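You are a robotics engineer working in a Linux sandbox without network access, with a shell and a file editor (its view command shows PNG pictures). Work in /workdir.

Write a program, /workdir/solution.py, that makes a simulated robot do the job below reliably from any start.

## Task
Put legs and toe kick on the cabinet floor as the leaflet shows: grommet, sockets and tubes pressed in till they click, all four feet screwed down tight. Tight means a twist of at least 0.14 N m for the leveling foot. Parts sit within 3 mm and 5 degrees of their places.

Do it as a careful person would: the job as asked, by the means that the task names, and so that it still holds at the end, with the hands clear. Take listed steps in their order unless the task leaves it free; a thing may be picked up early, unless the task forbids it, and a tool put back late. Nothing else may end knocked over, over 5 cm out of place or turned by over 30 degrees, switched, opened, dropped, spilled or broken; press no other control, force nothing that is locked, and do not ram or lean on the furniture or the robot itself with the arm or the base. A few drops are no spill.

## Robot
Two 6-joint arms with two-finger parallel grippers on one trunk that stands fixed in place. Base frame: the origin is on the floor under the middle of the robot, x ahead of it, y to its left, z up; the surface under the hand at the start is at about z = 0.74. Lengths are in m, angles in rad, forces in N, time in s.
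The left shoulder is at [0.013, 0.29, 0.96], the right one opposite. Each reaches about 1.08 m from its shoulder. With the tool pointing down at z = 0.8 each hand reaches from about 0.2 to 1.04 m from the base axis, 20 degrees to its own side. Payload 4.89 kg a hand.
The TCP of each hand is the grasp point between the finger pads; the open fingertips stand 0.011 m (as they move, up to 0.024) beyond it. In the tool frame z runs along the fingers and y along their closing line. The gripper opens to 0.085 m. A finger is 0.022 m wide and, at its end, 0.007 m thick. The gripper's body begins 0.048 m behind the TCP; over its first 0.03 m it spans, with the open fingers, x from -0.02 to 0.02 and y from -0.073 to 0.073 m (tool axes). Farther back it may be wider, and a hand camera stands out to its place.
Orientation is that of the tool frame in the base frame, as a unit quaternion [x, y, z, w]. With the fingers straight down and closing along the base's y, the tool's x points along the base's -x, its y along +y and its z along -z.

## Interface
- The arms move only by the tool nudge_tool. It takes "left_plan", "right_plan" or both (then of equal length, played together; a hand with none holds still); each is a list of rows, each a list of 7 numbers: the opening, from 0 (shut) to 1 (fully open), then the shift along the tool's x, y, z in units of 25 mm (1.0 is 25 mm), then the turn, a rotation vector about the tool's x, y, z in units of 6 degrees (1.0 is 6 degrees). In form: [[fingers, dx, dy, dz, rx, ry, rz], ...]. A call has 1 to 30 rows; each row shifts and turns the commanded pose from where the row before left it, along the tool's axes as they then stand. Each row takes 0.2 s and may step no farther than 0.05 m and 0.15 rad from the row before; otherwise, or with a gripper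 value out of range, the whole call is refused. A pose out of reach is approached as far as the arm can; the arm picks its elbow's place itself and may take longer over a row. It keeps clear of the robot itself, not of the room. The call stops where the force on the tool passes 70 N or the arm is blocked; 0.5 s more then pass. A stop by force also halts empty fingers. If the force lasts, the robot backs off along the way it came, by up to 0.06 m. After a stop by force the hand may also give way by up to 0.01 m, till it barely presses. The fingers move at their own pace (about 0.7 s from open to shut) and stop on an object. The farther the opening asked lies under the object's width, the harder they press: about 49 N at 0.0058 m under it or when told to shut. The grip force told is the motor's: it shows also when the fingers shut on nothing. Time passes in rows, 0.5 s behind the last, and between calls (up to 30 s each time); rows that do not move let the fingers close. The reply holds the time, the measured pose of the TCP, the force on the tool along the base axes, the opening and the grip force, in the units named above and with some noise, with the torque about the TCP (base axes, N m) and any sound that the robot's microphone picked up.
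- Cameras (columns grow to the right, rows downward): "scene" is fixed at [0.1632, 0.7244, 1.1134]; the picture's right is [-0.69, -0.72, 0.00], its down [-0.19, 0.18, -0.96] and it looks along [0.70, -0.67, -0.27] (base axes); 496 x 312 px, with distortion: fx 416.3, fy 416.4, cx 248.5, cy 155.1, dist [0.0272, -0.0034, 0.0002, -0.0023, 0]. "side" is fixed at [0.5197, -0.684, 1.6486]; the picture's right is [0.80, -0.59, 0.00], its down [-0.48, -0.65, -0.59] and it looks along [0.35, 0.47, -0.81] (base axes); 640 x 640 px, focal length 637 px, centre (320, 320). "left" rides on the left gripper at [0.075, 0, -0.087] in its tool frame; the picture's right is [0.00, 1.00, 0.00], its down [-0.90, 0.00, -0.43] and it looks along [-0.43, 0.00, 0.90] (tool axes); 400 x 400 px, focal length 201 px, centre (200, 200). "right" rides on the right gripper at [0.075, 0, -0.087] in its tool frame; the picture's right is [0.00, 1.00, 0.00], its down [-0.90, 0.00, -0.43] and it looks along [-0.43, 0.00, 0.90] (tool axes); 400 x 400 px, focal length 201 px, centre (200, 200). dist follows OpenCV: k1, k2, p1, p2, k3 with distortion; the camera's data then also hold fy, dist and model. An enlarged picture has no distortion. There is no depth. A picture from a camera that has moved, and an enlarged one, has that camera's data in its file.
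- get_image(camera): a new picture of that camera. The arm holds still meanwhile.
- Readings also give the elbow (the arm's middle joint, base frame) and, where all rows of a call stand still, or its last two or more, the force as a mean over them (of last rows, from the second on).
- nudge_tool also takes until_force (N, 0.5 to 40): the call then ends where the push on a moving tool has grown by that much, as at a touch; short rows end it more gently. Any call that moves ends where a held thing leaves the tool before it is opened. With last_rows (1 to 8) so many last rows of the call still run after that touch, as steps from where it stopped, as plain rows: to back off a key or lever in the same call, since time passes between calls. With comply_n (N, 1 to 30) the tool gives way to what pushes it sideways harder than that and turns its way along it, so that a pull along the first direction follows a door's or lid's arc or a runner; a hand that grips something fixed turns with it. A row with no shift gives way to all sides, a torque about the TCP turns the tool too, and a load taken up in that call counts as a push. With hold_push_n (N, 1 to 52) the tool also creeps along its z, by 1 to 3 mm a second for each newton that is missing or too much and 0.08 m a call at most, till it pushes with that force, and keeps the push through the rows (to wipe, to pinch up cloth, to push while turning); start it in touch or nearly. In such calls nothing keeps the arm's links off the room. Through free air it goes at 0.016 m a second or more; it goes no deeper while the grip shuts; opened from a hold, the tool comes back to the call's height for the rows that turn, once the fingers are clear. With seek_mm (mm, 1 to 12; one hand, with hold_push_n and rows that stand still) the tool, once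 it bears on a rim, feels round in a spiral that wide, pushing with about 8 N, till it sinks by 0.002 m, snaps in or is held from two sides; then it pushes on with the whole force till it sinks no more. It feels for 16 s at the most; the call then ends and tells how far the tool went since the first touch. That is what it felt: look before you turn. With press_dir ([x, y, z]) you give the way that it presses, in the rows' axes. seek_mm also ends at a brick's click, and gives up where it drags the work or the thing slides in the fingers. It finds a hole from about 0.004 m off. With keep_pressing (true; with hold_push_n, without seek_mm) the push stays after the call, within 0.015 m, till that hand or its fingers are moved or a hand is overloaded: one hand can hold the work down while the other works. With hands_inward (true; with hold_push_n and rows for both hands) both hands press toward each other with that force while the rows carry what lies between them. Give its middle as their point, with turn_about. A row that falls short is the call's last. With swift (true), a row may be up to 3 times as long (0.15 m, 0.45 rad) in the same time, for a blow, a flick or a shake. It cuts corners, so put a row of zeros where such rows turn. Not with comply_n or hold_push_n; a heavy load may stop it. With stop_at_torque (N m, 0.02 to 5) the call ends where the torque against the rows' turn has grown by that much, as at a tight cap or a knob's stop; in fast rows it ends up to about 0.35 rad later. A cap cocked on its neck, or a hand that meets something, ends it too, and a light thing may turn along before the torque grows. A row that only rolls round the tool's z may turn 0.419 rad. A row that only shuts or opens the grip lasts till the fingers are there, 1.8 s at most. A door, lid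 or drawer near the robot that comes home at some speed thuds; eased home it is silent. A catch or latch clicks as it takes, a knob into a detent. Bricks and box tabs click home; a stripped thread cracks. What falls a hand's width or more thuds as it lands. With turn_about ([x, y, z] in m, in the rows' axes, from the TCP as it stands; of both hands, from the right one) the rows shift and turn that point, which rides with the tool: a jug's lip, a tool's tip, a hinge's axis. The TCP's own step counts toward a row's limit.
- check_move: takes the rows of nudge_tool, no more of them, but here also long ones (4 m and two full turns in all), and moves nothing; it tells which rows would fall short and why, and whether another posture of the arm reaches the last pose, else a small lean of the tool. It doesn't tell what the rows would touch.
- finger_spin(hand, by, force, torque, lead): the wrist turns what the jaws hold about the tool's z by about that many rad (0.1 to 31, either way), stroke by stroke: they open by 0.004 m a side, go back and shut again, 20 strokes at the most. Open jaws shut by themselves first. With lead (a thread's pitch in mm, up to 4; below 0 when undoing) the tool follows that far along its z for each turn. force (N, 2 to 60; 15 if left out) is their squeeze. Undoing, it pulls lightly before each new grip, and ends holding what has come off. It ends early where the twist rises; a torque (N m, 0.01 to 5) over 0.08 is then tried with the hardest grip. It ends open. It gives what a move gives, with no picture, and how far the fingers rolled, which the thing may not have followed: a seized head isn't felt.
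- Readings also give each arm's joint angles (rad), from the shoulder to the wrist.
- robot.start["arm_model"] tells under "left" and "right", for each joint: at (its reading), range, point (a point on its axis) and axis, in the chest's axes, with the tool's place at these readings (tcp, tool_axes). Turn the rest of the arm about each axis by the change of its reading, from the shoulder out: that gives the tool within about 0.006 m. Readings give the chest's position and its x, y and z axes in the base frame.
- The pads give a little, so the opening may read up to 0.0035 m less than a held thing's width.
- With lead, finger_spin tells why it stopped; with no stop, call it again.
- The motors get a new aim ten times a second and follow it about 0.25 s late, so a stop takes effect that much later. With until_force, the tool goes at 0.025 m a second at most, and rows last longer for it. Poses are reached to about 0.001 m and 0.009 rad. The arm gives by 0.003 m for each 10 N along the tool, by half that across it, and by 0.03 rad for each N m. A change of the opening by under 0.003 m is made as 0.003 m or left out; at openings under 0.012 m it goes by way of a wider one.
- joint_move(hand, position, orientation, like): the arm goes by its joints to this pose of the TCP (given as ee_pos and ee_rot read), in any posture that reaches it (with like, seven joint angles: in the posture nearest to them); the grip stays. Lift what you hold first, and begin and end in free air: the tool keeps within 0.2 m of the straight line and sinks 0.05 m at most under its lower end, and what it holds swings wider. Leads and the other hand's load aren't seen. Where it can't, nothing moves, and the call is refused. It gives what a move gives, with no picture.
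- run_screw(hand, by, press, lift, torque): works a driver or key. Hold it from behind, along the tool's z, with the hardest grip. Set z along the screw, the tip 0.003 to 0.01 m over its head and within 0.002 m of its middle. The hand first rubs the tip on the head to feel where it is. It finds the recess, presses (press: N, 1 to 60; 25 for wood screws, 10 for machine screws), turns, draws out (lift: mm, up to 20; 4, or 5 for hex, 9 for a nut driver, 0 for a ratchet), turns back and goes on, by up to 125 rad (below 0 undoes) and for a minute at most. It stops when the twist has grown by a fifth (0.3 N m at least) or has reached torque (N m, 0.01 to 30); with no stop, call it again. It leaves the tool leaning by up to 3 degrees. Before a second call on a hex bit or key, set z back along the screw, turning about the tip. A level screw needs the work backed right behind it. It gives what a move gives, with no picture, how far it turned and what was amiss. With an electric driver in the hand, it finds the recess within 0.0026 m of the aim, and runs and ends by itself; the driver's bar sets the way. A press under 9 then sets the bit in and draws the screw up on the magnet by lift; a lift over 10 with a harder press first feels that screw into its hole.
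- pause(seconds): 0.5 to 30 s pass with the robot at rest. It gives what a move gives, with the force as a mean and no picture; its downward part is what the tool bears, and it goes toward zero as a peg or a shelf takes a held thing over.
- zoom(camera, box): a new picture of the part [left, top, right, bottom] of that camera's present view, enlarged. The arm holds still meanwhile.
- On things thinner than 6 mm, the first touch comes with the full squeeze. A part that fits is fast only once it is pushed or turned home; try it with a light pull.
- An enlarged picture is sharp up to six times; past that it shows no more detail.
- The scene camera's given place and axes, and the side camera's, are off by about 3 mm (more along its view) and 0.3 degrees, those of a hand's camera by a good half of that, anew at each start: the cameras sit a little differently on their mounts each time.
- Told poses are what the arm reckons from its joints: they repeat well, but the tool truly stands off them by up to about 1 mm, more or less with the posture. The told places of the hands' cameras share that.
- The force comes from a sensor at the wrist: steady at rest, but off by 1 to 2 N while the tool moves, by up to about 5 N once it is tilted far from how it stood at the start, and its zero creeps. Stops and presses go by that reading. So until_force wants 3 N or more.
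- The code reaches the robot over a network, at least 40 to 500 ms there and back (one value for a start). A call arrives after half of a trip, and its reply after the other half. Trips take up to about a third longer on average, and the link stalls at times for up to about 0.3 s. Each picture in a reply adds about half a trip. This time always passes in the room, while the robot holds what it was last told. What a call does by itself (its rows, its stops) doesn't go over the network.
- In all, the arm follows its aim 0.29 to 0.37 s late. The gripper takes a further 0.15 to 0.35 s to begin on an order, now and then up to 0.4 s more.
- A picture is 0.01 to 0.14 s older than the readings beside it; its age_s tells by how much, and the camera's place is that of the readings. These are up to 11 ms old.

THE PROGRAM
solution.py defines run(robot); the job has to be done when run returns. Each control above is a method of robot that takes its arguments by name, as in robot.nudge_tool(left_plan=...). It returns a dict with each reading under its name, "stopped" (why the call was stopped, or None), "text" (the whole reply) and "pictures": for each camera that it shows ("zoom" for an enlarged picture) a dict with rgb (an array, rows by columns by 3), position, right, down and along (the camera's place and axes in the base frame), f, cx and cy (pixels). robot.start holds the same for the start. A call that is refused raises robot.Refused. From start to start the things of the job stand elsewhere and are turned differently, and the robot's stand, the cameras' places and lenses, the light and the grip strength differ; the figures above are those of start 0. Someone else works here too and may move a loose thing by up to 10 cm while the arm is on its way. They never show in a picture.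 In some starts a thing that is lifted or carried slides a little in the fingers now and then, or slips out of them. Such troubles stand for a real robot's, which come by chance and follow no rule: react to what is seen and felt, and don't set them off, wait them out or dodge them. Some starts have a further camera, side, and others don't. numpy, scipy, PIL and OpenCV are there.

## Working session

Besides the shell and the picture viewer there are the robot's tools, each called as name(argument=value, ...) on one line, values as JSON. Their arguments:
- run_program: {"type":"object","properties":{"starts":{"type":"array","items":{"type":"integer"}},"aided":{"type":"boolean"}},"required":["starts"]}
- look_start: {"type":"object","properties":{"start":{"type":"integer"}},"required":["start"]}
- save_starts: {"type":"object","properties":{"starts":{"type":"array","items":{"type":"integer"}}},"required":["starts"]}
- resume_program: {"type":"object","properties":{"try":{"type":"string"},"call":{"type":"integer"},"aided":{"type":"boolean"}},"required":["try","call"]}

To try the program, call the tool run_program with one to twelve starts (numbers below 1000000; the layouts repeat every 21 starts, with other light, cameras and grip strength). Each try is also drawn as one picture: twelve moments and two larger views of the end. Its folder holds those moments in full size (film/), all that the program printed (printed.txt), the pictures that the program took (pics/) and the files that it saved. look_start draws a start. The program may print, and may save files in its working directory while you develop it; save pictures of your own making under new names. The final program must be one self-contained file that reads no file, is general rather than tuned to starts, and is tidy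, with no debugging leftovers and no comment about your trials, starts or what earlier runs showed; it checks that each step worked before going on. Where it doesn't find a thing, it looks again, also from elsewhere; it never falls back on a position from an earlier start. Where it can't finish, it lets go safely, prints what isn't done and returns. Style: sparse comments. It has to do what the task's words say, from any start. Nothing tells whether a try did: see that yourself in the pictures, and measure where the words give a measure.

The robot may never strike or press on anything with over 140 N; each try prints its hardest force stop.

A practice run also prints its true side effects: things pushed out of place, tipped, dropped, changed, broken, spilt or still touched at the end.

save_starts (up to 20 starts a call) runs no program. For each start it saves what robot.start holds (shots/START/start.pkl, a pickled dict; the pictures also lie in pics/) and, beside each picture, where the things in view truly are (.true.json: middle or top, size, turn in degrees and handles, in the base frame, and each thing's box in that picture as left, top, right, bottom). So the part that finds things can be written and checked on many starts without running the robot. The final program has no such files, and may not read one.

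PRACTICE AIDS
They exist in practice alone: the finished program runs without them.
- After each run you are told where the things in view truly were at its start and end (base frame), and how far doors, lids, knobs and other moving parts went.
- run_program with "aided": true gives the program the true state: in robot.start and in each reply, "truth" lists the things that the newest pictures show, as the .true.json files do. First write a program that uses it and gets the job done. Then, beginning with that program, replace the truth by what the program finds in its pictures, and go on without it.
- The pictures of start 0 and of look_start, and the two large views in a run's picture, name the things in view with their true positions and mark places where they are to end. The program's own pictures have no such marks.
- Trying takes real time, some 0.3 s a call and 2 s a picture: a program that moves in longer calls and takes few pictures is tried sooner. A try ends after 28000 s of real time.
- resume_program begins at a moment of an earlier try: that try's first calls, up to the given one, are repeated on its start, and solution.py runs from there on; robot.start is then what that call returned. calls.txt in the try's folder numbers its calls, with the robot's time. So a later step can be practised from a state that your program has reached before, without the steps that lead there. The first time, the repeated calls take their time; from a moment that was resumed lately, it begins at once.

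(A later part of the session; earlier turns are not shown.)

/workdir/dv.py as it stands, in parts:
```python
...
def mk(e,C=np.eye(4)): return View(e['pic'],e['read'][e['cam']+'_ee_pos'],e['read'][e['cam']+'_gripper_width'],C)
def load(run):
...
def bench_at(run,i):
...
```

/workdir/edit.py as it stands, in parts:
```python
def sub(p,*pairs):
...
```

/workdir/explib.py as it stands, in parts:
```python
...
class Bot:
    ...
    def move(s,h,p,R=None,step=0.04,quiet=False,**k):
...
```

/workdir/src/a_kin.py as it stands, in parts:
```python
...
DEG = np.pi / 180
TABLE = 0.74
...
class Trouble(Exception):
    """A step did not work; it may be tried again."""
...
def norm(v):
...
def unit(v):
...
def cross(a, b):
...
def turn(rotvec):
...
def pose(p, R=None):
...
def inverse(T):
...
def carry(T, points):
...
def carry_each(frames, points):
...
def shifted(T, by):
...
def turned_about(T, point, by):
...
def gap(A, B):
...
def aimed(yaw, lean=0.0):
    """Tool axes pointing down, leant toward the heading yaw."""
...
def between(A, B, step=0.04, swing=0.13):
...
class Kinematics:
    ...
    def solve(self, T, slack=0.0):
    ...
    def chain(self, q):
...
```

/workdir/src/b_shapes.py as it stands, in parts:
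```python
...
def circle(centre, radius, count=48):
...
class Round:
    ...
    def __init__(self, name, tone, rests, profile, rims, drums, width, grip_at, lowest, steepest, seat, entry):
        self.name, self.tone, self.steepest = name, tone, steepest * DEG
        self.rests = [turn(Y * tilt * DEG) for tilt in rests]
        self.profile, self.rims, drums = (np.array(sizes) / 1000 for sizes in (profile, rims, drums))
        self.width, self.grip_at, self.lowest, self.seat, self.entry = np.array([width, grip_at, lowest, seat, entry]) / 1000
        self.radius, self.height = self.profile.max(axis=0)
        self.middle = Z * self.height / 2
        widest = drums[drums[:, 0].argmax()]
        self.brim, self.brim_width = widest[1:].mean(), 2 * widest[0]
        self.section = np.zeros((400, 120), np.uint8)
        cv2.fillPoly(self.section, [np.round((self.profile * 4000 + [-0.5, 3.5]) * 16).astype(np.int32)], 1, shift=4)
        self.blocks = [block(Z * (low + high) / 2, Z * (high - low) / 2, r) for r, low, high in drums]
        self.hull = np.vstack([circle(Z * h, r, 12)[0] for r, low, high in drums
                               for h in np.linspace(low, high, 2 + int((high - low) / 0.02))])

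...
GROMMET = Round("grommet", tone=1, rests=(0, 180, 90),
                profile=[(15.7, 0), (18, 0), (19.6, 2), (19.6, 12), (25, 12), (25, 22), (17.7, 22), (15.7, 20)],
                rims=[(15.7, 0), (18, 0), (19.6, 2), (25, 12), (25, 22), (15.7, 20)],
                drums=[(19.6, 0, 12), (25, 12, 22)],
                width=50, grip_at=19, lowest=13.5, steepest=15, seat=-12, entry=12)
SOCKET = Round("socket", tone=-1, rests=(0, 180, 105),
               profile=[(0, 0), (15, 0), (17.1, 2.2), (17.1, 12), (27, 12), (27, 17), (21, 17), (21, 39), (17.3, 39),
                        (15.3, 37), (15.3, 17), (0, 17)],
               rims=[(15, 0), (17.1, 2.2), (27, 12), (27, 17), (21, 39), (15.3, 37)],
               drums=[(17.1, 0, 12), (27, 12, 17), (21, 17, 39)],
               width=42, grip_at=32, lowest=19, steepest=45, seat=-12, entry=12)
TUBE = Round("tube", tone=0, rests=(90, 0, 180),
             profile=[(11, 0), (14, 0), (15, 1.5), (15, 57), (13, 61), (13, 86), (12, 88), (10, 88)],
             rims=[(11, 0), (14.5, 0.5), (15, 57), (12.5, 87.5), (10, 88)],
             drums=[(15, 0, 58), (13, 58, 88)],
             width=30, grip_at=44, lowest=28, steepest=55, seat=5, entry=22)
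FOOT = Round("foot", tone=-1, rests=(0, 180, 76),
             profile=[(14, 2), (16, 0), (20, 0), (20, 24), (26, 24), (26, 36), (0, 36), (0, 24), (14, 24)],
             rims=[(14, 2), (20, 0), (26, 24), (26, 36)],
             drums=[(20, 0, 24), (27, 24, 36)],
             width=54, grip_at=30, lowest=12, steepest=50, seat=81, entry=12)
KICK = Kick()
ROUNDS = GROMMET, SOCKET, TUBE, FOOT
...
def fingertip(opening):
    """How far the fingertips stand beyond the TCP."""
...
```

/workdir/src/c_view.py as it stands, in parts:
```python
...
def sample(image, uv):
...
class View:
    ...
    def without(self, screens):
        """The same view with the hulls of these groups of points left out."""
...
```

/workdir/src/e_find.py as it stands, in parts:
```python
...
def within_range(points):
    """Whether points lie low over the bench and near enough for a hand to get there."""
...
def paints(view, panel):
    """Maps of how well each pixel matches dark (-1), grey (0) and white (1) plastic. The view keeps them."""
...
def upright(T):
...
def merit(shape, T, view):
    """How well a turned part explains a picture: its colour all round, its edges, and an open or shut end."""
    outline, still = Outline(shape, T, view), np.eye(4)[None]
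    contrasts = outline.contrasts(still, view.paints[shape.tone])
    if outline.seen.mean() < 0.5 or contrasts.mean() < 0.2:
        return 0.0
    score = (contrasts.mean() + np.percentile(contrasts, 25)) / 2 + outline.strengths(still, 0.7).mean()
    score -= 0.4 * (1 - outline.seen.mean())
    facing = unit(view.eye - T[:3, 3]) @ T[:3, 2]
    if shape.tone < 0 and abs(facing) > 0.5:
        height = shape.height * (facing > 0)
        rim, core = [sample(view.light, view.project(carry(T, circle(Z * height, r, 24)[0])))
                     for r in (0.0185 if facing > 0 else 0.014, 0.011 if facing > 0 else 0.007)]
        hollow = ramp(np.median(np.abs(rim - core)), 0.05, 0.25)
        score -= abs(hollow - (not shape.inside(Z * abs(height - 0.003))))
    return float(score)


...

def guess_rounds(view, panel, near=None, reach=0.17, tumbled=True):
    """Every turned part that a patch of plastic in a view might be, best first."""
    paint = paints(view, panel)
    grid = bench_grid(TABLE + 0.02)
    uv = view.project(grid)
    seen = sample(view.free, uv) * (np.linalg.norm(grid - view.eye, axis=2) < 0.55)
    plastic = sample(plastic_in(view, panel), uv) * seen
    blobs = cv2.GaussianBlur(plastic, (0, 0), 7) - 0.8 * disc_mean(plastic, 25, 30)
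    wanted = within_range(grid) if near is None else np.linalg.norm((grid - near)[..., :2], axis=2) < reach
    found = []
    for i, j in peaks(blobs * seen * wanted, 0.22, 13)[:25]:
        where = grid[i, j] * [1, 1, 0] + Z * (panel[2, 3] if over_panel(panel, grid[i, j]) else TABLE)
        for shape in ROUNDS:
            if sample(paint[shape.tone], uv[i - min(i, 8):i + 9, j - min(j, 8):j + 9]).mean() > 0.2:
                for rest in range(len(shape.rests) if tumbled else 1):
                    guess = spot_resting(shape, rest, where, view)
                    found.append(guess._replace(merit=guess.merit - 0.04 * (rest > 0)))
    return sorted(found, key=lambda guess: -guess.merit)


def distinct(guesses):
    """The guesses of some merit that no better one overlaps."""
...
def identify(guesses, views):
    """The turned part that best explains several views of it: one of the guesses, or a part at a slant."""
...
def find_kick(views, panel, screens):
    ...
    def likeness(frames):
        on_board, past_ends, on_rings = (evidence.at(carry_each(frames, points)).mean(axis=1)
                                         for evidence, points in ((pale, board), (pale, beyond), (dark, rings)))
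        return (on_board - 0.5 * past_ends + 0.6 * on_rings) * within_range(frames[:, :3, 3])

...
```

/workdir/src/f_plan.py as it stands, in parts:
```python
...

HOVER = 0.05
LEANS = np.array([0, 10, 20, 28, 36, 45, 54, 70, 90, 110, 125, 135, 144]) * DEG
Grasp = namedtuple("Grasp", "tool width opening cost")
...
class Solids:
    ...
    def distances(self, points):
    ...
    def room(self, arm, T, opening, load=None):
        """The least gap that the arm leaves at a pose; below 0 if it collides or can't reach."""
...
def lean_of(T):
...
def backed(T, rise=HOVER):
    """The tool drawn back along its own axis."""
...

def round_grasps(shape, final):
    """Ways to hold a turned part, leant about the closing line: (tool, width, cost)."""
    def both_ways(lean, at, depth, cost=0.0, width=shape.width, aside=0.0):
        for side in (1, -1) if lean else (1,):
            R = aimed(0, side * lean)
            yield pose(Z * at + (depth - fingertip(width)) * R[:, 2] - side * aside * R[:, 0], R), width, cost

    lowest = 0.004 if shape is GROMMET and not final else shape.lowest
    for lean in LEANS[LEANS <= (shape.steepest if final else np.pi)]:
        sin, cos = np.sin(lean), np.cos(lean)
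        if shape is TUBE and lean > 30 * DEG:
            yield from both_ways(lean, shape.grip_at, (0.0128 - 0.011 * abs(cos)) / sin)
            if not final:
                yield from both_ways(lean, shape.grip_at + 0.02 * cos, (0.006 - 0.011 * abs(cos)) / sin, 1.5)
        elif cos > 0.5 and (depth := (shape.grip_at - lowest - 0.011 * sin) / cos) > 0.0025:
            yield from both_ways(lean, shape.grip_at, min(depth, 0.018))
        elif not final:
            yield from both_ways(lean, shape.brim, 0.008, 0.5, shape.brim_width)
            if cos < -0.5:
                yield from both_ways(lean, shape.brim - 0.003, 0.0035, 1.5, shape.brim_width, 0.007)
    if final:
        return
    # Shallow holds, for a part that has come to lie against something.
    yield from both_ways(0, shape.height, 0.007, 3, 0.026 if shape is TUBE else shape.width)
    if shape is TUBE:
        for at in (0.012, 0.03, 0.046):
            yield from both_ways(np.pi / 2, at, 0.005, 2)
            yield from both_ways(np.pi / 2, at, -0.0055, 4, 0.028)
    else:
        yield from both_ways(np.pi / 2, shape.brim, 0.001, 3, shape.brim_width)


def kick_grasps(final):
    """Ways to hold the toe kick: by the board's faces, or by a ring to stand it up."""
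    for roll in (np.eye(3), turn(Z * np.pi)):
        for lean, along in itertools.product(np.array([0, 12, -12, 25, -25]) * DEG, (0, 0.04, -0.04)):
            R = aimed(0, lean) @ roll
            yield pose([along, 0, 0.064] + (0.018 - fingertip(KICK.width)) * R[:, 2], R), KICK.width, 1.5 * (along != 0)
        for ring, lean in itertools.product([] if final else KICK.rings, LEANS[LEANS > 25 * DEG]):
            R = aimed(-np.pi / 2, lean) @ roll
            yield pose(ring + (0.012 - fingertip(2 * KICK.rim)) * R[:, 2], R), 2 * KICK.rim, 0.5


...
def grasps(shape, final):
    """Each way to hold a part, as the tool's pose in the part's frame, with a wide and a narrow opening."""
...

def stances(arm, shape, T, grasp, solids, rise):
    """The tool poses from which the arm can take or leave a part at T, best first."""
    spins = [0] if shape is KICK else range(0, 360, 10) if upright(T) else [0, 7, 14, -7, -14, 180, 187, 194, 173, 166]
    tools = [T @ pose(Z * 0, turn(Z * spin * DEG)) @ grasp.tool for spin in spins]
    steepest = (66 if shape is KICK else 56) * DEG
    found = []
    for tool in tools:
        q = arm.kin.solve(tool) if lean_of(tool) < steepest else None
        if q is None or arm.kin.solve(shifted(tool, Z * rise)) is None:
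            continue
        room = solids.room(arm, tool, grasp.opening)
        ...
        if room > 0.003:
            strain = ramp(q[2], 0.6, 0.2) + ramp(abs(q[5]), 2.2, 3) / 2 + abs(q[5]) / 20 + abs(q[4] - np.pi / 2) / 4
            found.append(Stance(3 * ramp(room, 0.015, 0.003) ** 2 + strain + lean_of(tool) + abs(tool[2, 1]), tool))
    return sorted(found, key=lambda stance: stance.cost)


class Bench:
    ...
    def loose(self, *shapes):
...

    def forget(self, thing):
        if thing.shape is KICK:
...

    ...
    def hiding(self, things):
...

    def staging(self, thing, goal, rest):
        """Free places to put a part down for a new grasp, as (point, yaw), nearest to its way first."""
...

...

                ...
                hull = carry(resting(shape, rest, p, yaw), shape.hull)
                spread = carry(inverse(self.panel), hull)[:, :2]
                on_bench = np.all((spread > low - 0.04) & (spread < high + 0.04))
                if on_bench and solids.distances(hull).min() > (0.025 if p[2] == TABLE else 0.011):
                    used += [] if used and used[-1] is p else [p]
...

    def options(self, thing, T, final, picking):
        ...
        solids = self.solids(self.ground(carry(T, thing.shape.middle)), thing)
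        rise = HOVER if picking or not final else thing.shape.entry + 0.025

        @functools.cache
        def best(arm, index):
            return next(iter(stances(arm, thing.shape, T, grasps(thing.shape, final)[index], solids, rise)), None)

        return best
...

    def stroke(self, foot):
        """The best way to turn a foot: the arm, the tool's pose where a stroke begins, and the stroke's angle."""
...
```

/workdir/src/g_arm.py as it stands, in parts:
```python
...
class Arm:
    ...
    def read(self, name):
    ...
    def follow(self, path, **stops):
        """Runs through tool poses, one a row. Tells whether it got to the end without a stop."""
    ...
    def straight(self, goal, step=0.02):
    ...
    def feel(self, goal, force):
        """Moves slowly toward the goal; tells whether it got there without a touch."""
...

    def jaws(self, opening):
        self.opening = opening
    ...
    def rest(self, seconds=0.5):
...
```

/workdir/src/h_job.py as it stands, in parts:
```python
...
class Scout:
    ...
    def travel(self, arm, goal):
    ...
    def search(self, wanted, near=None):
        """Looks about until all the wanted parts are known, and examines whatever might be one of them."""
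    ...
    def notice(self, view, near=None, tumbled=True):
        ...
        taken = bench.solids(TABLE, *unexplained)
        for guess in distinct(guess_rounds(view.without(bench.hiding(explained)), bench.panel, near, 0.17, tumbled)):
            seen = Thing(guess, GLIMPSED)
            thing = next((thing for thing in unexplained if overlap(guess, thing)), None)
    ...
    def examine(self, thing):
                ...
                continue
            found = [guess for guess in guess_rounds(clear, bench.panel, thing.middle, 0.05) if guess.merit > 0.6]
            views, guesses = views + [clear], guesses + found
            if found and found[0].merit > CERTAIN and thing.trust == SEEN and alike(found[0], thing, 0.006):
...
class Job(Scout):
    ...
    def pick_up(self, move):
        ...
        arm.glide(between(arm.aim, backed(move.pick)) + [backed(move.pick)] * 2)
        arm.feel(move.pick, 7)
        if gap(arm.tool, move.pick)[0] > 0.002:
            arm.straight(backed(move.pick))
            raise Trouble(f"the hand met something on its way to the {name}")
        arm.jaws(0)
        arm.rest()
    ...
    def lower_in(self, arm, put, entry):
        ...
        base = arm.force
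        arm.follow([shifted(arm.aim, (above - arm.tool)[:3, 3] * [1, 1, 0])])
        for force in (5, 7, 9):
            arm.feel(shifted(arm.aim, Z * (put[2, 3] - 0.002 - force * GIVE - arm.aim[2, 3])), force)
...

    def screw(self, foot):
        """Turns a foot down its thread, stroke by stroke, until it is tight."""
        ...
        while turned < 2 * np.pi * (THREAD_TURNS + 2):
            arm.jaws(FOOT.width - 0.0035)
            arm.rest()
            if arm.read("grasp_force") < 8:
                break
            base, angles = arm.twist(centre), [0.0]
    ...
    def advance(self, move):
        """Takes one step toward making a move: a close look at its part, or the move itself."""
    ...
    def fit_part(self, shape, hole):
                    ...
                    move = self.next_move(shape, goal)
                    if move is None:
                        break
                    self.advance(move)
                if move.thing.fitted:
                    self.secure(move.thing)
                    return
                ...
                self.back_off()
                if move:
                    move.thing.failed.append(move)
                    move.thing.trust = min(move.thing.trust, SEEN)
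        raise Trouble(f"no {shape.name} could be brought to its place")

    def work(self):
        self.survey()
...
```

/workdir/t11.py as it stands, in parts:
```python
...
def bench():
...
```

View /workdir/view/a.png

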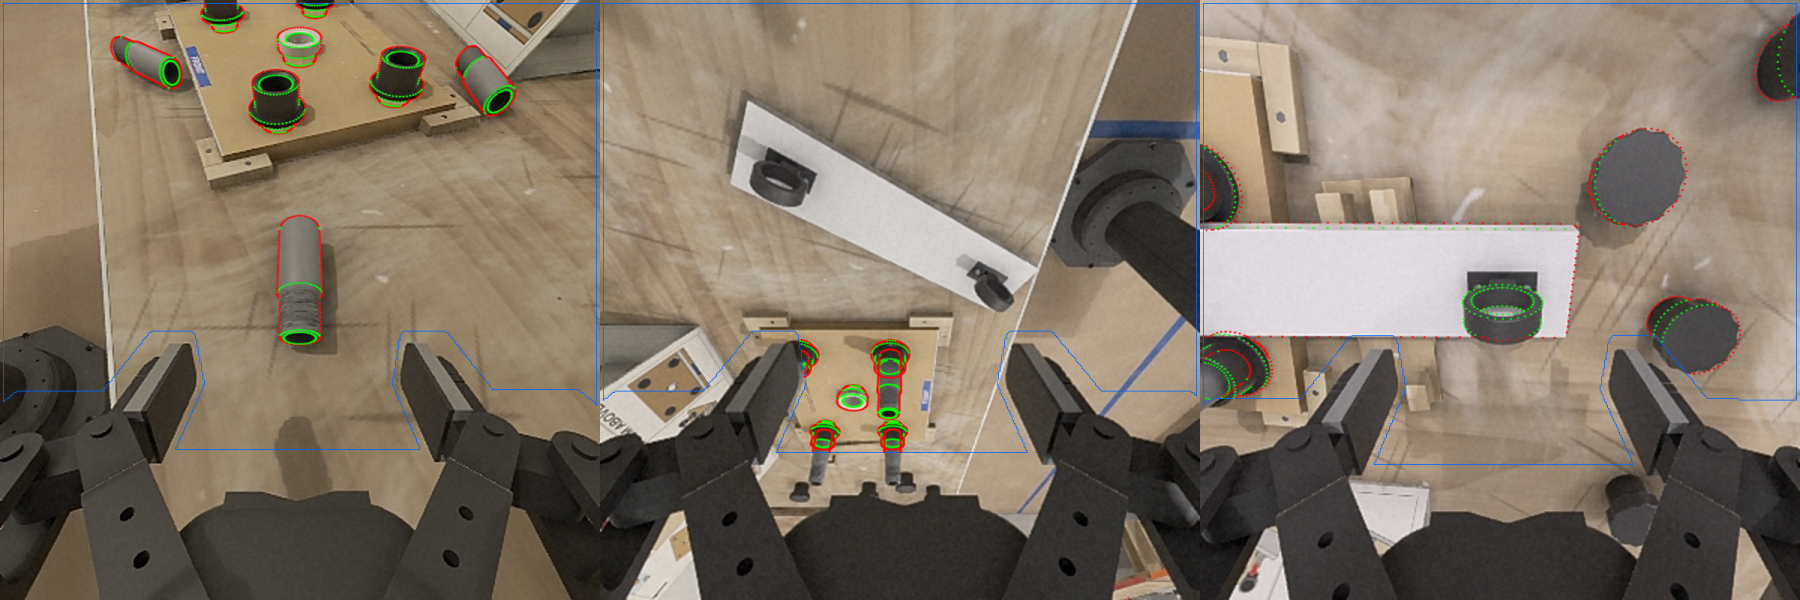

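```bash
cd /workdir && python3 t18.py 013_start17 -1 foot | cut -c1-700; python3 t18.py 013_start8 -1 foot | cut -c1-700; sed -n '/#300\]/,/#380\]/p' runs/013_start12/trace.txt | grep -E 'plan|confirm|!!|stopped|examine|FORCED' | cut -c1-260;  sed -n '/#455\]/,/#480\]/p' runs/013_start12/trace.txt | grep -E 'plan|confirm|!!|stopped|examine|FORCED| o=0 ' | cut -c1-220; grep -n -B6 -A6 '70 N' runs/013_start12/trace.txt | cut -c1-200
```

```text
[[-1.     0.     0.     0.664]
 [ 0.     1.     0.     0.406]
 [-0.     0.    -1.     0.776]]
left 125/1.7:floor34,reach2 125/1.7:floor31,reach5 125/2.7:floor34,reach2 125/2.7:floor31,reach5 135/1.7:floor34,reach2 135/1.7:floor33,reach3 135/2.7:floor34,reach2 135/2.7:floor33,reach3 144/1.7:floor34,reach2 144/1.7:floor33,reach3 144/2.7:floor34,reach2 144/2.7:floor33,reach3
right 125/1.7:reach29,floor7 125/1.7:reach27,floor9 125/2.7:reach28,floor8 125/2.7:reach26,floor10 135/1.7:reach29,floor7 135/1.7:reach27,floor9 135/2.7:reach28,floor8 135/2.7:reach26,floor10 144/1.7:reach30,floor6 144/1.7:reach28,floor8 144/2.7:reach30,floor6 144/2.7:reach28,floor8
[[-1.     0.     0.     1.05 ]
 [ 0.     1.     0.     0.351]
 [-0.     0.    -1.     0.776]]
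left 125/1.7:reach26,floor10 125/1.7:floor12,reach24 125/2.7:reach26,floor10 125/2.7:floor12,reach24 135/1.7:reach26,floor10 135/1.7:floor12,reach24 135/2.7:reach26,floor10 135/2.7:floor12,reach24 144/1.7:reach26,floor10 144/1.7:floor12,reach24 144/2.7:reach26,floor10 144/2.7:floor12,reach24
right 125/1.7:reach36 125/1.7:reach36 125/2.7:reach36 125/2.7:reach36 135/1.7:reach36 135/1.7:reach36 135/2.7:reach36 135/2.7:reach36 144/1.7:reach36 144/1.7:reach36 144/2.7:reach36 144/2.7:reach36
[ 544.2 #301]     . r 8 o=0 {'until_force': 5} [0.895, 0.0629, 0.8392] F [-0.6, -0.5, -1.0] M [0.12, -0.26, 0.07] w 0.03 47.2  stopped in row 5 (right hand): the force on the tool changed by as much as was asked; the commanded pose now l
[ 547.8 #304]     . r 5 o=0 {'until_force': 7} [0.8962, 0.0635, 0.8386] F [-1.4, -0.4, -1.5] M [0.05, -0.25, 0.01] w 0.03 46.8  stopped in row 3 (right hand): the force on the tool changed by as much as was asked; the commanded pose now l
[ 551.3 #307]     . r 5 o=0 {'until_force': 9} [0.8962, 0.0634, 0.8311] F [-1.2, -0.2, -1.3] M [0.04, -0.41, 0.03] w 0.03 47.2  stopped in row 3 (right hand): the force on the tool changed by as much as was asked; the commanded pose now l
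[ 567.6 #319] = plan right tube at [ 0.676 -0.325  0.755] tr1 cost 2.3 lean 45>45 open 0.05 gc 0.0 to [ 0.9002 -0.165   0.7628] final=True
[ 573.3 #322] = examine tube [ 0.6781 -0.3223  0.755 ] est 90 m2.28 tr2 TRUE  d=[-1.1 -0.7  0. ] yaw=59.0 tilt=90
[ 573.3 #322] = plan right tube at [ 0.678 -0.322  0.755] tr2 cost 1.8 lean 45>45 open 0.05 gc 0.0 to [ 0.9002 -0.165   0.7628] final=True
[ 579.0 #325] = confirm ok tube [ 0.6775 -0.3227  0.755 ] est 90 m2.23 tr2 TRUE  d=[-0.5 -0.3  0. ] yaw=59.0 tilt=90
[ 587.8 #328]   !! Trouble the hand met something on its way to the tube
[ 590.3 #329] = plan right tube at [ 0.839 -0.465  0.755] tr1 cost 2.4 lean 45>45 open 0.05 gc 0.0 to [ 0.9002 -0.165   0.7628] final=True
[ 596.7 #332] = examine tube [ 0.8384 -0.4643  0.755 ] est 90 m2.12 tr2 TRUE  d=[ 0.6 -0.7  0. ] yaw=158.0 tilt=90
[ 596.7 #332] = plan right tube at [ 0.838 -0.464  0.755] tr2 cost 1.9 lean 45>45 open 0.05 gc 0.0 to [ 0.9002 -0.165   0.7628] final=True
[ 601.8 #335] = confirm ok tube [ 0.8393 -0.4644  0.755 ] est 90 m1.69 tr2 TRUE  d=[-0.3 -0.6  0. ] yaw=158.0 tilt=90
[ 613.2 #340]   FORCED DROP
[ 618.2 #341]   !! Lost the tube slipped out of the fingers
[ 644.4 #355] = examine tube [ 0.91   -0.2489  0.755 ] est 90 m2.15 tr2 TRUE  d=[-0.  -1.1  0. ] yaw=69.0 tilt=90
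[ 644.4 #355] = plan right tube at [ 0.678 -0.323  0.755] tr1 cost 3.0 lean 36>54 open 0.05 gc 0.0 to [ 0.9002 -0.165   0.7628] final=True
[ 659.4 #358] = examine tube [ 0.6779 -0.3223  0.755 ] est 90 m2.26 tr2 TRUE  d=[-0.9 -0.7  0. ] yaw=59.0 tilt=90
[ 659.4 #358] = plan right tube at [ 0.678 -0.322  0.755] tr2 cost 2.5 lean 36>54 open 0.05 gc 0.0 to [ 0.9002 -0.165   0.7628] final=True
[ 665.6 #361] = confirm ok tube [ 0.6777 -0.3229  0.755 ] est 90 m2.22 tr2 TRUE  d=[-0.7 -0.1  0. ] yaw=59.0 tilt=90
[ 673.5 #364]   !! Trouble the hand met something on its way to the tube
[ 675.8 #365] = plan left tube at [ 0.678 -0.323  0.755] tr1 cost 3.8 lean 45>45 open 0.05 gc 0.0 to [ 0.9002 -0.165   0.7628] final=True
[ 681.0 #368] = examine tube [ 0.6779 -0.3221  0.755 ] est 90 m2.28 tr2 TRUE  d=[-0.9 -0.9  0. ] yaw=59.0 tilt=90
[ 681.0 #368] = plan left tube at [ 0.678 -0.322  0.755] tr2 cost 3.2 lean 45>45 open 0.05 gc 0.0 to [ 0.9002 -0.165   0.7628] final=True
[ 692.5 #372] = confirm ok tube [ 0.678  -0.3224  0.755 ] est 90 m2.07 tr2 TRUE  d=[-1.  -0.6  0. ] yaw=59.0 tilt=90
[ 847.6 #455]   . r 3 o=0  [0.7585, 0.0577, 0.8184] F [-3.8, -2.6, 26.3] M [0.12, -0.41, -0.01] w 0.0288 46.9  
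[ 849.0 #456]   . r 3 o=0  [0.7588, 0.0577, 0.817] F [-0.7, -3.1, 35.3] M [-0.01, -0.51, 0.0] w 0.0288 46.8 HEARD snap 
[ 850.6 #457]   . r 4 o=0  [0.7592, 0.0578, 0.8172] F [1.5, -1.6, 7.2] M [0.06, -0.7, 0.02] w 0.0288 47.3  
[ 851.6 #458]   . r 1 o=0  [0.7593, 0.0579, 0.8173] F [1.9, -1.6, 2.3] M [0.07, -0.68, 0.04] w 0.0288 46.8  
[ 852.6 #459]   . r 1 o=0  [0.7592, 0.0578, 0.8173] F [1.9, -1.6, -1.2] M [0.06, -0.64, 0.08] w 0.0288 47.4  
[ 856.1 #461] = plan right tube at [ 0.91  -0.249  0.755] tr2 cost 8.0 lean 14>0 open 0.048 gc 4 to [ 0.7355 -0.3712  0.755 ] final=False
[ 865.1 #464] = confirm ok tube [ 0.9103 -0.2489  0.755 ] est 90 m2.23 tr2 TRUE  d=[-0.3 -1.1  0. ] yaw=69.0 tilt=90
[ 871.8 #467]   . r 1 o=0  [0.9386, -0.2689, 0.791] F [-1.1, -1.4, -0.4] M [0.18, -0.15, -0.01] w 0.0 33.7  stopped in row 1 (right hand): the force on the tool passed its limit at 70 N (the readings are from after the
[ 876.3 #470]   !! Trouble the fingers did not close on the tube
[ 878.3 #471] = plan right tube at [ 0.91  -0.249  0.755] tr1 cost 10.0 lean 14>0 open 0.048 gc 4 to [ 0.7355 -0.3712  0.755 ] final=False
629-[ 864.0 #462]   . r 20 o=85  [0.9319, -0.2793, 0.8327] F [-0.3, -1.1, -0.6] M [0.14, -0.04, 0.03] w 0.0852 0.0  
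630-[ 865.1 #464]   LOOK 50
631-[ 865.1 #464] = confirm ok tube [ 0.9103 -0.2489  0.755 ] est 90 m2.23 tr2 TRUE  d=[-0.3 -1.1  0. ] yaw=69.0 tilt=90
632-[ 865.1 #464] PICK_UP 
633-[ 867.1 #465]   . r 3 o=48  [0.9319, -0.2793, 0.8329] F [0.3, -1.2, -0.6] M [0.15, 0.04, 0.05] w 0.0484 0.1  
634-[ 870.1 #466]   . r 11 o=48 {'until_force': 7} [0.9367, -0.2682, 0.7829] F [-0.5, -1.1, 0.3] M [0.13, -0.06, 0.02] w 0.0484 0.0  
635:[ 871.8 #467]   . r 1 o=0  [0.9386, -0.2689, 0.791] F [-1.1, -1.4, -0.4] M [0.18, -0.15, -0.01] w 0.0 33.7  stopped in row 1 (right hand): the force on the tool passed its limit at 70 N (the readi
636-[ 874.5 #469]   . r 1 o=48  [0.9386, -0.2687, 0.7909] F [-0.9, -1.1, -1.1] M [0.17, -0.13, 0.0] w 0.0484 0.2  
637-[ 876.3 #470]   . r 5 o=48  [0.933, -0.2808, 0.8411] F [-0.5, -1.2, -0.7] M [0.16, -0.06, 0.01] w 0.0484 0.1  
638-[ 876.3 #470]   !! Trouble the fingers did not close on the tube
639-[ 876.3 #470] BACK_OFF 
640-[ 878.3 #471]   . r 4 o=48 {'until_force': 15} [0.9304, -0.2875, 0.8706] F [-1.0, -0.7, -0.4] M [0.09, -0.13, -0.03] w 0.0484 0.1  
641-[ 878.3 #471] PLAN 
```

```bash
cd /workdir && sed -n '/#325\] PICK/,/#328\]/p;/#361\] PICK/,/#364\]/p' runs/013_start12/trace.txt | cut -c1-290; python3 - <<'E'
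from dv import *
L=load('013_start12')
for i,e in enumerate(L):
    if e['n'] in (325,361):
        print(i,e['cam'],e['read']['right_joint angles'],e['read']['right_ee_pos'],e['read']['right_ee_rot'])
        print([(n,T[:3,3].round(3)) for n,T,f in e['things'] if not f and n=='tube'])
        idx=i
E
sed -n '/#471\] PLAN/,/#500\]/p' runs/013_start12/trace.txt | grep -E 'plan|confirm|!!|stopped|examine|FORCED| 1 o=0 ' | cut -c1-200
```

```text
[ 579.0 #325] PICK_UP 
[ 582.4 #326]   . r 3 o=50  [0.7087, -0.2691, 0.8183] F [1.1, -0.1, 1.6] M [0.14, -0.02, -0.13] w 0.0504 0.0  
[ 586.2 #327]   . r 15 o=50 {'until_force': 7} [0.6833, -0.3118, 0.7691] F [1.0, -0.2, 1.5] M [0.15, -0.02, -0.12] w 0.0504 0.1  
[ 587.8 #328]   . r 4 o=50  [0.7085, -0.2688, 0.8186] F [0.1, -0.4, 1.4] M [0.16, -0.13, -0.06] w 0.0504 0.0  
[ 665.6 #361] PICK_UP 
[ 668.6 #362]   . r 3 o=50  [0.7015, -0.2843, 0.8188] F [0.4, 0.0, 2.1] M [0.15, -0.09, -0.05] w 0.05 0.1  
[ 671.9 #363]   . r 13 o=50 {'until_force': 7} [0.6821, -0.3164, 0.7675] F [0.2, -0.6, 1.5] M [0.17, -0.1, -0.05] w 0.05 0.0  
[ 673.5 #364]   . r 4 o=50  [0.7005, -0.2847, 0.8184] F [0.3, -0.2, 1.5] M [0.13, -0.07, -0.06] w 0.05 0.1  
35 right [0.215, 0.946, 0.0, 1.052, 1.398, 2.114, -0.648] [0.7095, -0.2685, 0.8183] [-0.457, 0.803, -0.189, -0.333]
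[('tube', array([ 1.011, -0.291,  0.755])), ('tube', array([ 0.656, -0.36 ,  0.755])), ('tube', array([ 0.88 , -0.481,  0.755]))]
43 right [0.169, 0.829, 0.0, 1.248, 1.641, 2.033, -0.759] [0.7012, -0.2838, 0.8187] [-0.47, 0.827, -0.153, -0.267]
[('tube', array([ 1.011, -0.291,  0.755])), ('tube', array([ 0.655, -0.36 ,  0.755])), ('tube', array([ 0.951, -0.265,  0.755]))]
[ 878.3 #471] = plan right tube at [ 0.91  -0.249  0.755] tr1 cost 10.0 lean 14>0 open 0.048 gc 4 to [ 0.7355 -0.3712  0.755 ] final=False
[ 897.0 #480] = examine tube [ 0.9121 -0.2437  0.755 ] est 90 m2.12 tr2 TRUE  d=[-0.1 -0.3 -1. ] yaw=-90.0 tilt=90
[ 897.0 #480] = plan right tube at [ 0.912 -0.244  0.755] tr2 cost 9.0 lean 14>0 open 0.048 gc 4 to [ 0.7355 -0.3712  0.755 ] final=False
[ 913.8 #483] = confirm ok tube [ 0.9116 -0.2435  0.755 ] est 90 m2.17 tr2 TRUE  d=[ 0.4 -0.5 -1. ] yaw=-90.0 tilt=90
[ 920.2 #486]   . r 1 o=0  [0.9254, -0.2509, 0.7838] F [-0.1, -1.8, 0.2] M [0.21, -0.01, 0.0] w 0.0256 47.0  
[ 931.1 #491]   . r 6 o=0 {'until_force': 4} [0.7512, -0.3456, 0.785] F [-0.2, -1.0, 1.7] M [0.14, -0.02, 0.03] w 0.0256 46.5  stopped in row 6 (right hand): the force on the tool changed by as much a
[ 934.3 #493] = plan right tube at [ 0.757 -0.333  0.755] tr1 cost 2.8 lean 45>45 open 0.05 gc 0.0 to [ 0.7702 -0.1651  0.7629] final=True
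[ 941.1 #496] = examine tube [ 0.7557 -0.3331  0.755 ] est 90 m2.18 tr2 TRUE  d=[-0.7  0.1  0. ] yaw=150.0 tilt=90
[ 941.1 #496] = plan right tube at [ 0.756 -0.333  0.755] tr2 cost 2.3 lean 45>45 open 0.05 gc 0.0 to [ 0.7702 -0.1651  0.7629] final=True
[ 946.6 #499] = confirm ok tube [ 0.7559 -0.3329  0.755 ] est 90 m2.17 tr2 TRUE  d=[-0.9 -0.1  0. ] yaw=150.0 tilt=90
```

```bash
cd /workdir && cp -r src old/src_013 && cat edit.py && cat > p1.py <<'E'
from edit import sub
sub('b_shapes.py',
 ("""profile=[(0, 0), (15, 0), (17.1, 2.2), (17.1, 12), (27, 12), (27, 17), (21, 17), (21, 39), (17.3, 39),
                        (15.3, 37), (15.3, 17), (0, 17)],
               rims=[(15, 0),""","""profile=[(0, 12), (11.5, 12), (11.5, 0), (15, 0), (17.1, 2.2), (17.1, 12), (27, 12), (27, 17), (21, 17),
                        (21, 39), (17.3, 39), (15.3, 37), (15.3, 17), (0, 17)],
               rims=[(11.5, 0),"""))
sub('e_find.py',
 ("""                     for r in (0.0185 if facing > 0 else 0.014, 0.011 if facing > 0 else 0.007)]""",
  """                     for r in ((0.0135, 0.009) if shape is SOCKET and facing < 0 else (0.0185, 0.011))]"""),
 ("""        return (on_board - 0.5 * past_ends + 0.6 * on_rings) * within_range(frames[:, :3, 3])""",
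  """        above_bench = carry_each(frames, rings)[..., 2].min(axis=1) > TABLE - 0.008
        return (on_board - 0.5 * past_ends + 0.6 * on_rings) * within_range(frames[:, :3, 3]) * above_bench"""))
E
python3 p1.py && cat > t19.py <<'E'
from dv import *
import sys
for a in sys.argv[1:]:
    run,idx,p=a.split(':'); L=load(run); p=np.array([float(x) for x in p.split(',')]); idx=[int(i) for i in idx.split(',')]
    B=bench_at(run,idx[-1]); V=[]; G=[]
    for i in idx:
        v=mk(L[i],L[i]['C']); paints(v,B.panel); v=v.without(B.hiding(t for t in B.things if norm(t.middle-p)>0.03)); V.append(v)
        g=[g for g in guess_rounds(v,B.panel,p,0.05) if g.merit>0.6]; G+=g
        print(' ',i,[(x.shape.name,round(np.arccos(x.T[2,2])/DEG),round(x.merit,2)) for x in g[:4]])
    g=identify(G,V[-3:]); print(run,g.shape.name,round(np.arccos(g.T[2,2])/DEG),carry(g.T,g.shape.middle),[(x.shape.name,round(np.arccos(x.T[2,2])/DEG),round(x.merit,2)) for x in identify.debug])
E
python3 t19.py 013_start13:38,39,40,41:0.991,-0.149,0.76 013_start18:33,34,35,36:0.762,-0.188,0.76 013_start14:72,73,74,75:1.03,0.451,0.758 013_start15:52,53,54,55:0.957,0.4236,0.758
```

```text
def sub(p,*pairs):
    p='/workdir/src/'+p if not p.startswith('/') else p
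    s=open(p).read()
    for a,b in pairs:
        if isinstance(a,tuple):
            i=s.index(a[0]); j=s.index(a[1],i) if a[1] else len(s); s=s[:i]+b+s[j:]
        else:
            assert s.count(a)==1,(p,a,s.count(a)); s=s.replace(a,b)
    open(p,'w').write(s)
  38 [('socket', 180, np.float64(1.42)), ('socket', 105, np.float64(1.21)), ('foot', 76, np.float64(0.98)), ('socket', 0, np.float64(0.96))]
  39 [('socket', 180, np.float64(1.36)), ('foot', 180, np.float64(1.14)), ('socket', 0, np.float64(1.12)), ('foot', 76, np.float64(0.99))]
  40 [('socket', 180, np.float64(1.51)), ('socket', 105, np.float64(1.05)), ('foot', 180, np.float64(0.88)), ('socket', 0, np.float64(0.86))]
  41 [('socket', 180, np.float64(1.48)), ('socket', 0, np.float64(0.81)), ('socket', 105, np.float64(0.76)), ('foot', 180, np.float64(0.74))]
013_start13 socket 180 [ 0.989  -0.1518  0.7595] [('socket', 180, np.float64(1.5)), ('socket', 180, np.float64(1.5)), ('socket', 105, np.float64(0.73)), ('foot', 180, np.float64(0.94)), ('socket', 0, np.float64(0.99)), ('socket', 105, np.float64(0.66)), ('foot', 76, np.float64(0.5)), ('socket', 105, np.float64(0.55)), ('foot', 76, np.float64(0.66)), ('socket', 178, np.float64(1.31)), ('foot', 151, np.float64(1.16))]
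  33 [('socket', 180, np.float64(1.79)), ('foot', 76, np.float64(1.2)), ('foot', 180, np.float64(1.17)), ('socket', 105, np.float64(0.99))]
  34 [('socket', 180, np.float64(1.9)), ('foot', 0, np.float64(1.64)), ('socket', 0, np.float64(1.55)), ('socket', 105, np.float64(1.18))]
  35 [('socket', 180, np.float64(1.79)), ('socket', 0, np.float64(1.33)), ('foot', 180, np.float64(1.01)), ('foot', 76, np.float64(0.89))]
  36 [('socket', 180, np.float64(1.76)), ('socket', 105, np.float64(1.39)), ('socket', 0, np.float64(1.2)), ('foot', 180, np.float64(1.17))]
013_start18 socket 180 [ 0.7625 -0.1886  0.7595] [('socket', 180, np.float64(1.85)), ('socket', 180, np.float64(1.85)), ('foot', 0, np.float64(0.66)), ('socket', 0, np.float64(1.37)), ('socket', 105, np.float64(0.21)), ('foot', 76, np.float64(0.68)), ('socket', 105, np.float64(1.0)), ('foot', 180, np.float64(0.94)), ('foot', 180, np.float64(0.94)), ('socket', 180, np.float64(1.65))]
  72 [('foot', 180, np.float64(1.61)), ('socket', 0, np.float64(1.51)), ('socket', 180, np.float64(1.28)), ('socket', 105, np.float64(1.0))]
  73 [('foot', 180, np.float64(1.66)), ('socket', 0, np.float64(1.47)), ('socket', 180, np.float64(1.14)), ('socket', 105, np.float64(0.74))]
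  74 [('foot', 180, np.float64(1.61)), ('socket', 0, np.float64(1.45)), ('socket', 180, np.float64(1.15)), ('foot', 76, np.float64(0.99))]
  75 [('foot', 180, np.float64(1.67)), ('socket', 0, np.float64(1.5)), ('socket', 180, np.float64(1.19)), ('foot', 76, np.float64(0.87))]
013_start14 foot 180 [1.0297 0.4514 0.758 ] [('foot', 180, np.float64(1.7)), ('foot', 180, np.float64(1.7)), ('socket', 0, np.float64(1.1)), ('socket', 0, np.float64(1.1)), ('socket', 180, np.float64(1.03)), ('socket', 180, np.float64(1.03)), ('socket', 105, np.float64(0.57)), ('foot', 76, np.float64(0.5)), ('foot', 76, np.float64(0.23)), ('socket', 7, np.float64(1.36)), ('foot', 179, np.float64(1.49))]
  52 [('foot', 180, np.float64(1.75)), ('socket', 0, np.float64(1.62)), ('socket', 180, np.float64(1.26)), ('foot', 76, np.float64(1.22))]
  53 [('foot', 180, np.float64(1.82)), ('socket', 0, np.float64(1.47)), ('socket', 105, np.float64(1.19)), ('socket', 180, np.float64(1.1))]
  54 [('foot', 180, np.float64(1.75)), ('socket', 0, np.float64(1.6)), ('socket', 180, np.float64(1.31)), ('socket', 105, np.float64(0.7))]
  55 [('foot', 180, np.float64(1.72)), ('socket', 0, np.float64(1.54)), ('socket', 180, np.float64(1.32)), ('foot', 76, np.float64(0.73))]
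013_start15 foot 180 [0.957  0.4236 0.758 ] [('foot', 180, np.float64(1.8)), ('foot', 180, np.float64(1.8)), ('socket', 0, np.float64(1.19)), ('socket', 0, np.float64(1.18)), ('socket', 180, np.float64(0.91)), ('socket', 180, np.float64(0.93)), ('foot', 76, np.float64(0.27)), ('socket', 105, np.float64(0.76)), ('socket', 105, np.float64(0.34)), ('socket', 5, np.float64(1.48)), ('foot', 179, np.float64(1.61))]
```

```bash
cd /workdir && cat > p2.py <<'E'
from edit import sub
sub('f_plan.py',
 (("def round_grasps(shape, final):","def kick_grasps"),'''def round_grasps(shape, final):
    """Ways to hold a turned part, leant about the closing line: (tool, width, cost)."""
    def both_ways(lean, at, depth, cost=0.0, width=shape.width, aside=0.0):
        for side in (1, -1) if lean else (1,):
            R = aimed(0, side * lean)
            yield pose(Z * at + (depth - fingertip(width)) * R[:, 2] + side * aside * R[:, 0], R), width, cost

    lowest = 0.004 if shape is GROMMET and not final else shape.lowest
    for lean in LEANS[LEANS <= (shape.steepest if final else np.pi)]:
        sin, cos = np.sin(lean), np.cos(lean)
        if shape is TUBE and lean > 30 * DEG:
            yield from both_ways(lean, shape.grip_at, (0.0128 - 0.011 * abs(cos)) / sin)
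            for at, width in () if final else ((0.018, 0.03), (0.04, 0.03), (0.074, 0.026)):
                yield from both_ways(lean, at - 0.012 * cos, (0.006 - 0.011 * abs(cos)) / sin, 1.5, width)
        elif cos > 0.5 and (depth := (shape.grip_at - lowest - 0.011 * sin) / cos) > 0.0025:
            yield from both_ways(lean, shape.grip_at, min(depth, 0.018))
        elif not final:
            yield from both_ways(lean, shape.brim, 0.008, 0.5, shape.brim_width)
            if cos < -0.5:
                radius, _, length = shape.drums[0]
                depth = min(0.008, 0.42 * length)
                yield from both_ways(lean, length - 0.0012 - depth * (sin - cos), depth, 1, 2 * radius, 0.011 - depth)
    if not final:  # shallow holds, for a part that has come to lie against something
        yield from both_ways(0, shape.height, 0.007, 3, 0.026 if shape is TUBE else shape.width)
        if shape is not TUBE:
            yield from both_ways(np.pi / 2, shape.brim, 0.002, 3, shape.brim_width)


'''),
 (("def stances(arm, shape, T, grasp, solids, rise):","        q = arm.kin.solve(tool) if lean_of"),'''def tipped(shape, T, tool):
    """Eases a steep lean of the tool by setting the part down on its edge, from where it drops into its rest."""
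    by = np.clip(lean_of(tool) - 45 * DEG, 0, 15 * DEG) * unit(cross(Z, tool[:3, 2]))
    heights = [carry(U, shape.hull)[:, 2].min() for U in (T, turned_about(T, T[:3, 3], by))]
    return shifted(turned_about(tool, T[:3, 3], by), Z * (heights[0] - heights[1]))


def stances(arm, shape, T, grasp, solids, rise, may_tip):
    """The tool poses from which the arm can take or leave a part at T, best first."""
    rolls = [0, 7, 14, 19, -7, -14, -19]
    spins = [0] if shape is KICK else range(0, 360, 10) if upright(T) else rolls + [180 + roll for roll in rolls]
    steepest = (66 if shape is KICK else 56) * DEG
    found = []
    for spin in spins:
        tool = T @ pose(Z * 0, turn(Z * spin * DEG)) @ grasp.tool
        lean = lean_of(tool)
        if may_tip and 45 * DEG < lean < 70 * DEG:
            tool = tipped(shape, T, tool)
'''),
 ("+ strain + lean_of(tool) + abs(tool[2, 1]), tool))","+ strain + lean + abs(tool[2, 1]), tool))"),
 ("""        rise = HOVER if picking or not final else thing.shape.entry + 0.025
""","""        rise = HOVER if picking or not final else thing.shape.entry + 0.025
        may_tip = not (picking or final or thing.shape in (TUBE, KICK))
"""),
 ("""            return next(iter(stances(arm, thing.shape, T, grasps(thing.shape, final)[index], solids, rise)), None)
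""","""            grasp = grasps(thing.shape, final)[index]
            return next(iter(stances(arm, thing.shape, T, grasp, solids, rise, may_tip)), None)
"""),
 ("""    def stroke(self, foot):""",'''    def shove(self, thing):
        """The best way to push a hemmed-in part into the open with shut fingers, as (arm, start, end), or None."""
        ground, hull, found = self.ground(thing.middle), carry(thing.T, thing.shape.hull), []
        solids, others = self.solids(ground), self.solids(ground, thing)
        for way in circle(Z * 0, 1, 24)[0]:
            gaps = [others.distances(hull + way * by).min() for by in np.linspace(0, SHOVE, 5)]
            if min(gaps) < gaps[0] - 0.001 or not self.on_bench(hull + way * SHOVE, 0.08):
                continue
            behind = thing.middle * [1, 1, 0] - way * (((thing.middle - hull) @ way).max() + 0.014)
            heading = np.arctan2(way[1], way[0])
            for arm, height, yaw, lean, roll in itertools.product(
                    self.arms, (0.008, 0.023), np.arange(8) * np.pi / 4, (0, 0.35, 0.7), np.arange(4) * np.pi / 2):
                R = turn(-turn(Z * yaw) @ Y * lean) @ aimed(heading + roll)
                start = pose(behind + Z * (ground + height) - R[:, 2] * fingertip(0), R)
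                end = shifted(start, way * SHOVE)
                rooms = itertools.chain((solids.room(arm, T, 0) for T in (start, backed(start, 0.02), backed(start))),
                                        (others.room(arm, T, 0) for T in between(start, end, 0.012) + [backed(end)]))
                if all(room > 0.003 for room in rooms):
                    found.append((min(gaps[-1], 0.03) - 0.01 * lean - 0.3 * height - 0.02 * way[0], arm, start, end))
        return max(found, key=lambda option: option[0])[1:] if found else None

    def stroke(self, foot):'''),
 ("""    def staging(self, thing, goal, rest):""",'''    def on_bench(self, points, margin):
        """Whether points lie over the part of the bench that things were seen to stand on."""
        known, points = (carry(inverse(self.panel), p)[:, :2] for p in (self.known_ground, points))
        return np.all((points > known.min(axis=0) - margin) & (points < known.max(axis=0) + margin))

    def staging(self, thing, goal, rest):'''),
 ("""                spread = carry(inverse(self.panel), hull)[:, :2]
                on_bench = np.all((spread > low - 0.04) & (spread < high + 0.04))
                if on_bench and solids""","""                if self.on_bench(hull, 0.025) and solids"""),
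 ("HOVER = 0.05\n","HOVER, SHOVE = 0.05, 0.05\n"),
 ("""    def forget(self, thing):""","""    def expected(self):
        \"\"\"The turned shapes of which some are still loose.\"\"\"
        fitted = [thing.shape for thing in self.things if thing.fitted]
        return [shape for shape in ROUNDS if fitted.count(shape) < (1 if shape is GROMMET else 4)]

    def forget(self, thing):"""),
)
sub('b_shapes.py',
 ("self.profile, self.rims, drums = (np.array(sizes) / 1000 for sizes in (profile, rims, drums))","self.profile, self.rims, self.drums = (np.array(sizes) / 1000 for sizes in (profile, rims, drums))"),
 ("widest = drums[drums[:, 0].argmax()]","widest = self.drums[self.drums[:, 0].argmax()]"),
 ("Z * (high - low) / 2, r) for r, low, high in drums]","Z * (high - low) / 2, r) for r, low, high in self.drums]"),
 ("circle(Z * h, r, 12)[0] for r, low, high in drums","circle(Z * h, r, 12)[0] for r, low, high in self.drums"))
sub('e_find.py',
 ("def guess_rounds(view, panel, near=None, reach=0.17, tumbled=True):","def guess_rounds(view, panel, shapes, near=None, reach=0.17, tumbled=True):"),
 ("        for shape in ROUNDS:\n            if sample(paint","        for shape in shapes:\n            if sample(paint"))
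sub('g_arm.py',
 ("""    def jaws(self, opening):""","""    def trim(self, goal, axes=(1, 1, 1)):
        \"\"\"Makes up for what the tool has fallen short of the goal by.\"\"\"
        self.follow([shifted(self.aim, (goal - self.tool)[:3, 3] * axes)])

    def jaws(self, opening):"""))
sub('h_job.py',
 ("""        for guess in distinct(guess_rounds(view.without(bench.hiding(explained)), bench.panel, near, 0.17, tumbled)):
""","""        rest = view.without(bench.hiding(explained))
        for guess in distinct(guess_rounds(rest, bench.panel, bench.expected(), near, 0.17, tumbled)):
"""),
 ("""            found = [guess for guess in guess_rounds(clear, bench.panel, thing.middle, 0.05) if guess.merit > 0.6]
""","""            found = guess_rounds(clear, bench.panel, bench.expected(), thing.middle, 0.05)
            found = [guess for guess in found if guess.merit > 0.6]
"""),
 ("""        arm.feel(move.pick, 7)
        if gap(arm.tool, move.pick)[0] > 0.002:
            arm.straight(backed(move.pick))
            raise Trouble(f"the hand met something on its way to the {name}")
""","""        allowed = 0.005 if arm.feel(move.pick, 7) else 0.002
        short = gap(arm.tool, move.pick)[0]
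        if short > allowed:
            arm.straight(backed(move.pick))
            raise Trouble(f"the hand met something on its way to the {name}")
        if short > 0.001 and not arm.reading["stopped"]:
            arm.trim(move.pick)
"""),
 ("        arm.follow([shifted(arm.aim, (above - arm.tool)[:3, 3] * [1, 1, 0])])\n","        arm.trim(above, (1, 1, 0))\n"),
 ("""            arm.jaws(FOOT.width - 0.0035)
            arm.rest()
            if arm.read("grasp_force") < 8:
""","""            arm.jaws(FOOT.width - 0.0055)
            arm.rest()
            if arm.width < FOOT.width - 0.004:
"""),
 ("""    def screw(self, foot):""",'''    def dislodge(self, shape):
        """Pushes a part that can't be gripped where it lies a little way into the open. Tells whether there was one."""
        for thing in self.bench.loose(shape) if shape in ROUNDS else []:
            if plan := self.bench.shove(thing):
                arm, start, end = plan
                arm.opening = 0.0
                self.travel(arm, backed(start))
                if arm.feel(start, 6):
                    arm.feel(end, 8)
                self.bench.forget(thing)
                arm.straight(backed(arm.aim))
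                self.search(self.wanted, arm.aim[:3, 3])
                return True
        return False

    def screw(self, foot):'''),
 ("""                    if move is None:
                        break
                    self.advance(move)
                if move.thing.fitted:
""","""                    if move:
                        self.advance(move)
                    elif not self.dislodge(shape):
                        break
                if move and move.thing.fitted:
"""),
)
E
python3 p2.py && for s in 8 13 17 20; do python3 t16.py 013_start$s -1 foot 4 | tail -3 | cut -c1-250 | sed 's/np.float64//g'; done; python3 t16.py 013_start15 -1 tube 4 | tail -2 | cut -c1-300| sed 's/np.float64//g'
```

```text
left [(125, 1, (0.04)), (125, 2.2, (0.04)), (135, 1, (0.04)), (135, 2.2, (0.04)), (144, 1, (0.04)), (144, 2.2, (0.04))]
right []
plan ('left', (7.3), 45, 45, array([0.769 , 0.284 , 0.7604]), False, 1) 8.7
left [(125, 1, (0.04)), (125, 2.2, (0.04)), (135, 1, (0.04)), (135, 2.2, (0.04)), (144, 1, (0.04)), (144, 2.2, (0.04))]
right []
plan ('left', (7.6), 45, 45, array([ 0.646 , -0.0493,  0.7604]), False, 1) 12.7
left [(125, 1, (0.04)), (125, 2.2, (0.04)), (135, 1, (0.04)), (135, 2.2, (0.04)), (144, 1, (0.04)), (144, 2.2, (0.04))]
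right [(125, 1, (0.04)), (125, 2.2, (0.04)), (135, 1, (0.04)), (135, 2.2, (0.04)), (144, 1, (0.04)), (144, 2.2, (0.04))]
plan ('left', (6.7), 45, 45, array([0.6607, 0.3108, 0.7604]), False, 1) 12.6
left [(125, 1, (0.04)), (125, 2.2, (0.04)), (135, 1, (0.04)), (135, 2.2, (0.04)), (144, 1, (0.04)), (144, 2.2, (0.04))]
right []
plan ('left', (6.9), 45, 45, array([0.7515, 0.4542, 0.7604]), False, 1) 9.1
right [(125, 2.7, 0.03), (135, 1.5, 0.026), (135, 2.7, 0.026), (135, 2.7, 0.03), (144, 1.5, 0.026), (144, 2.7, 0.026), (144, 2.7, 0.03)]
plan ('right', (10.7), 45, 45, array([ 0.7147, -0.2932,  0.755 ]), False, 2.7) 2.0
```

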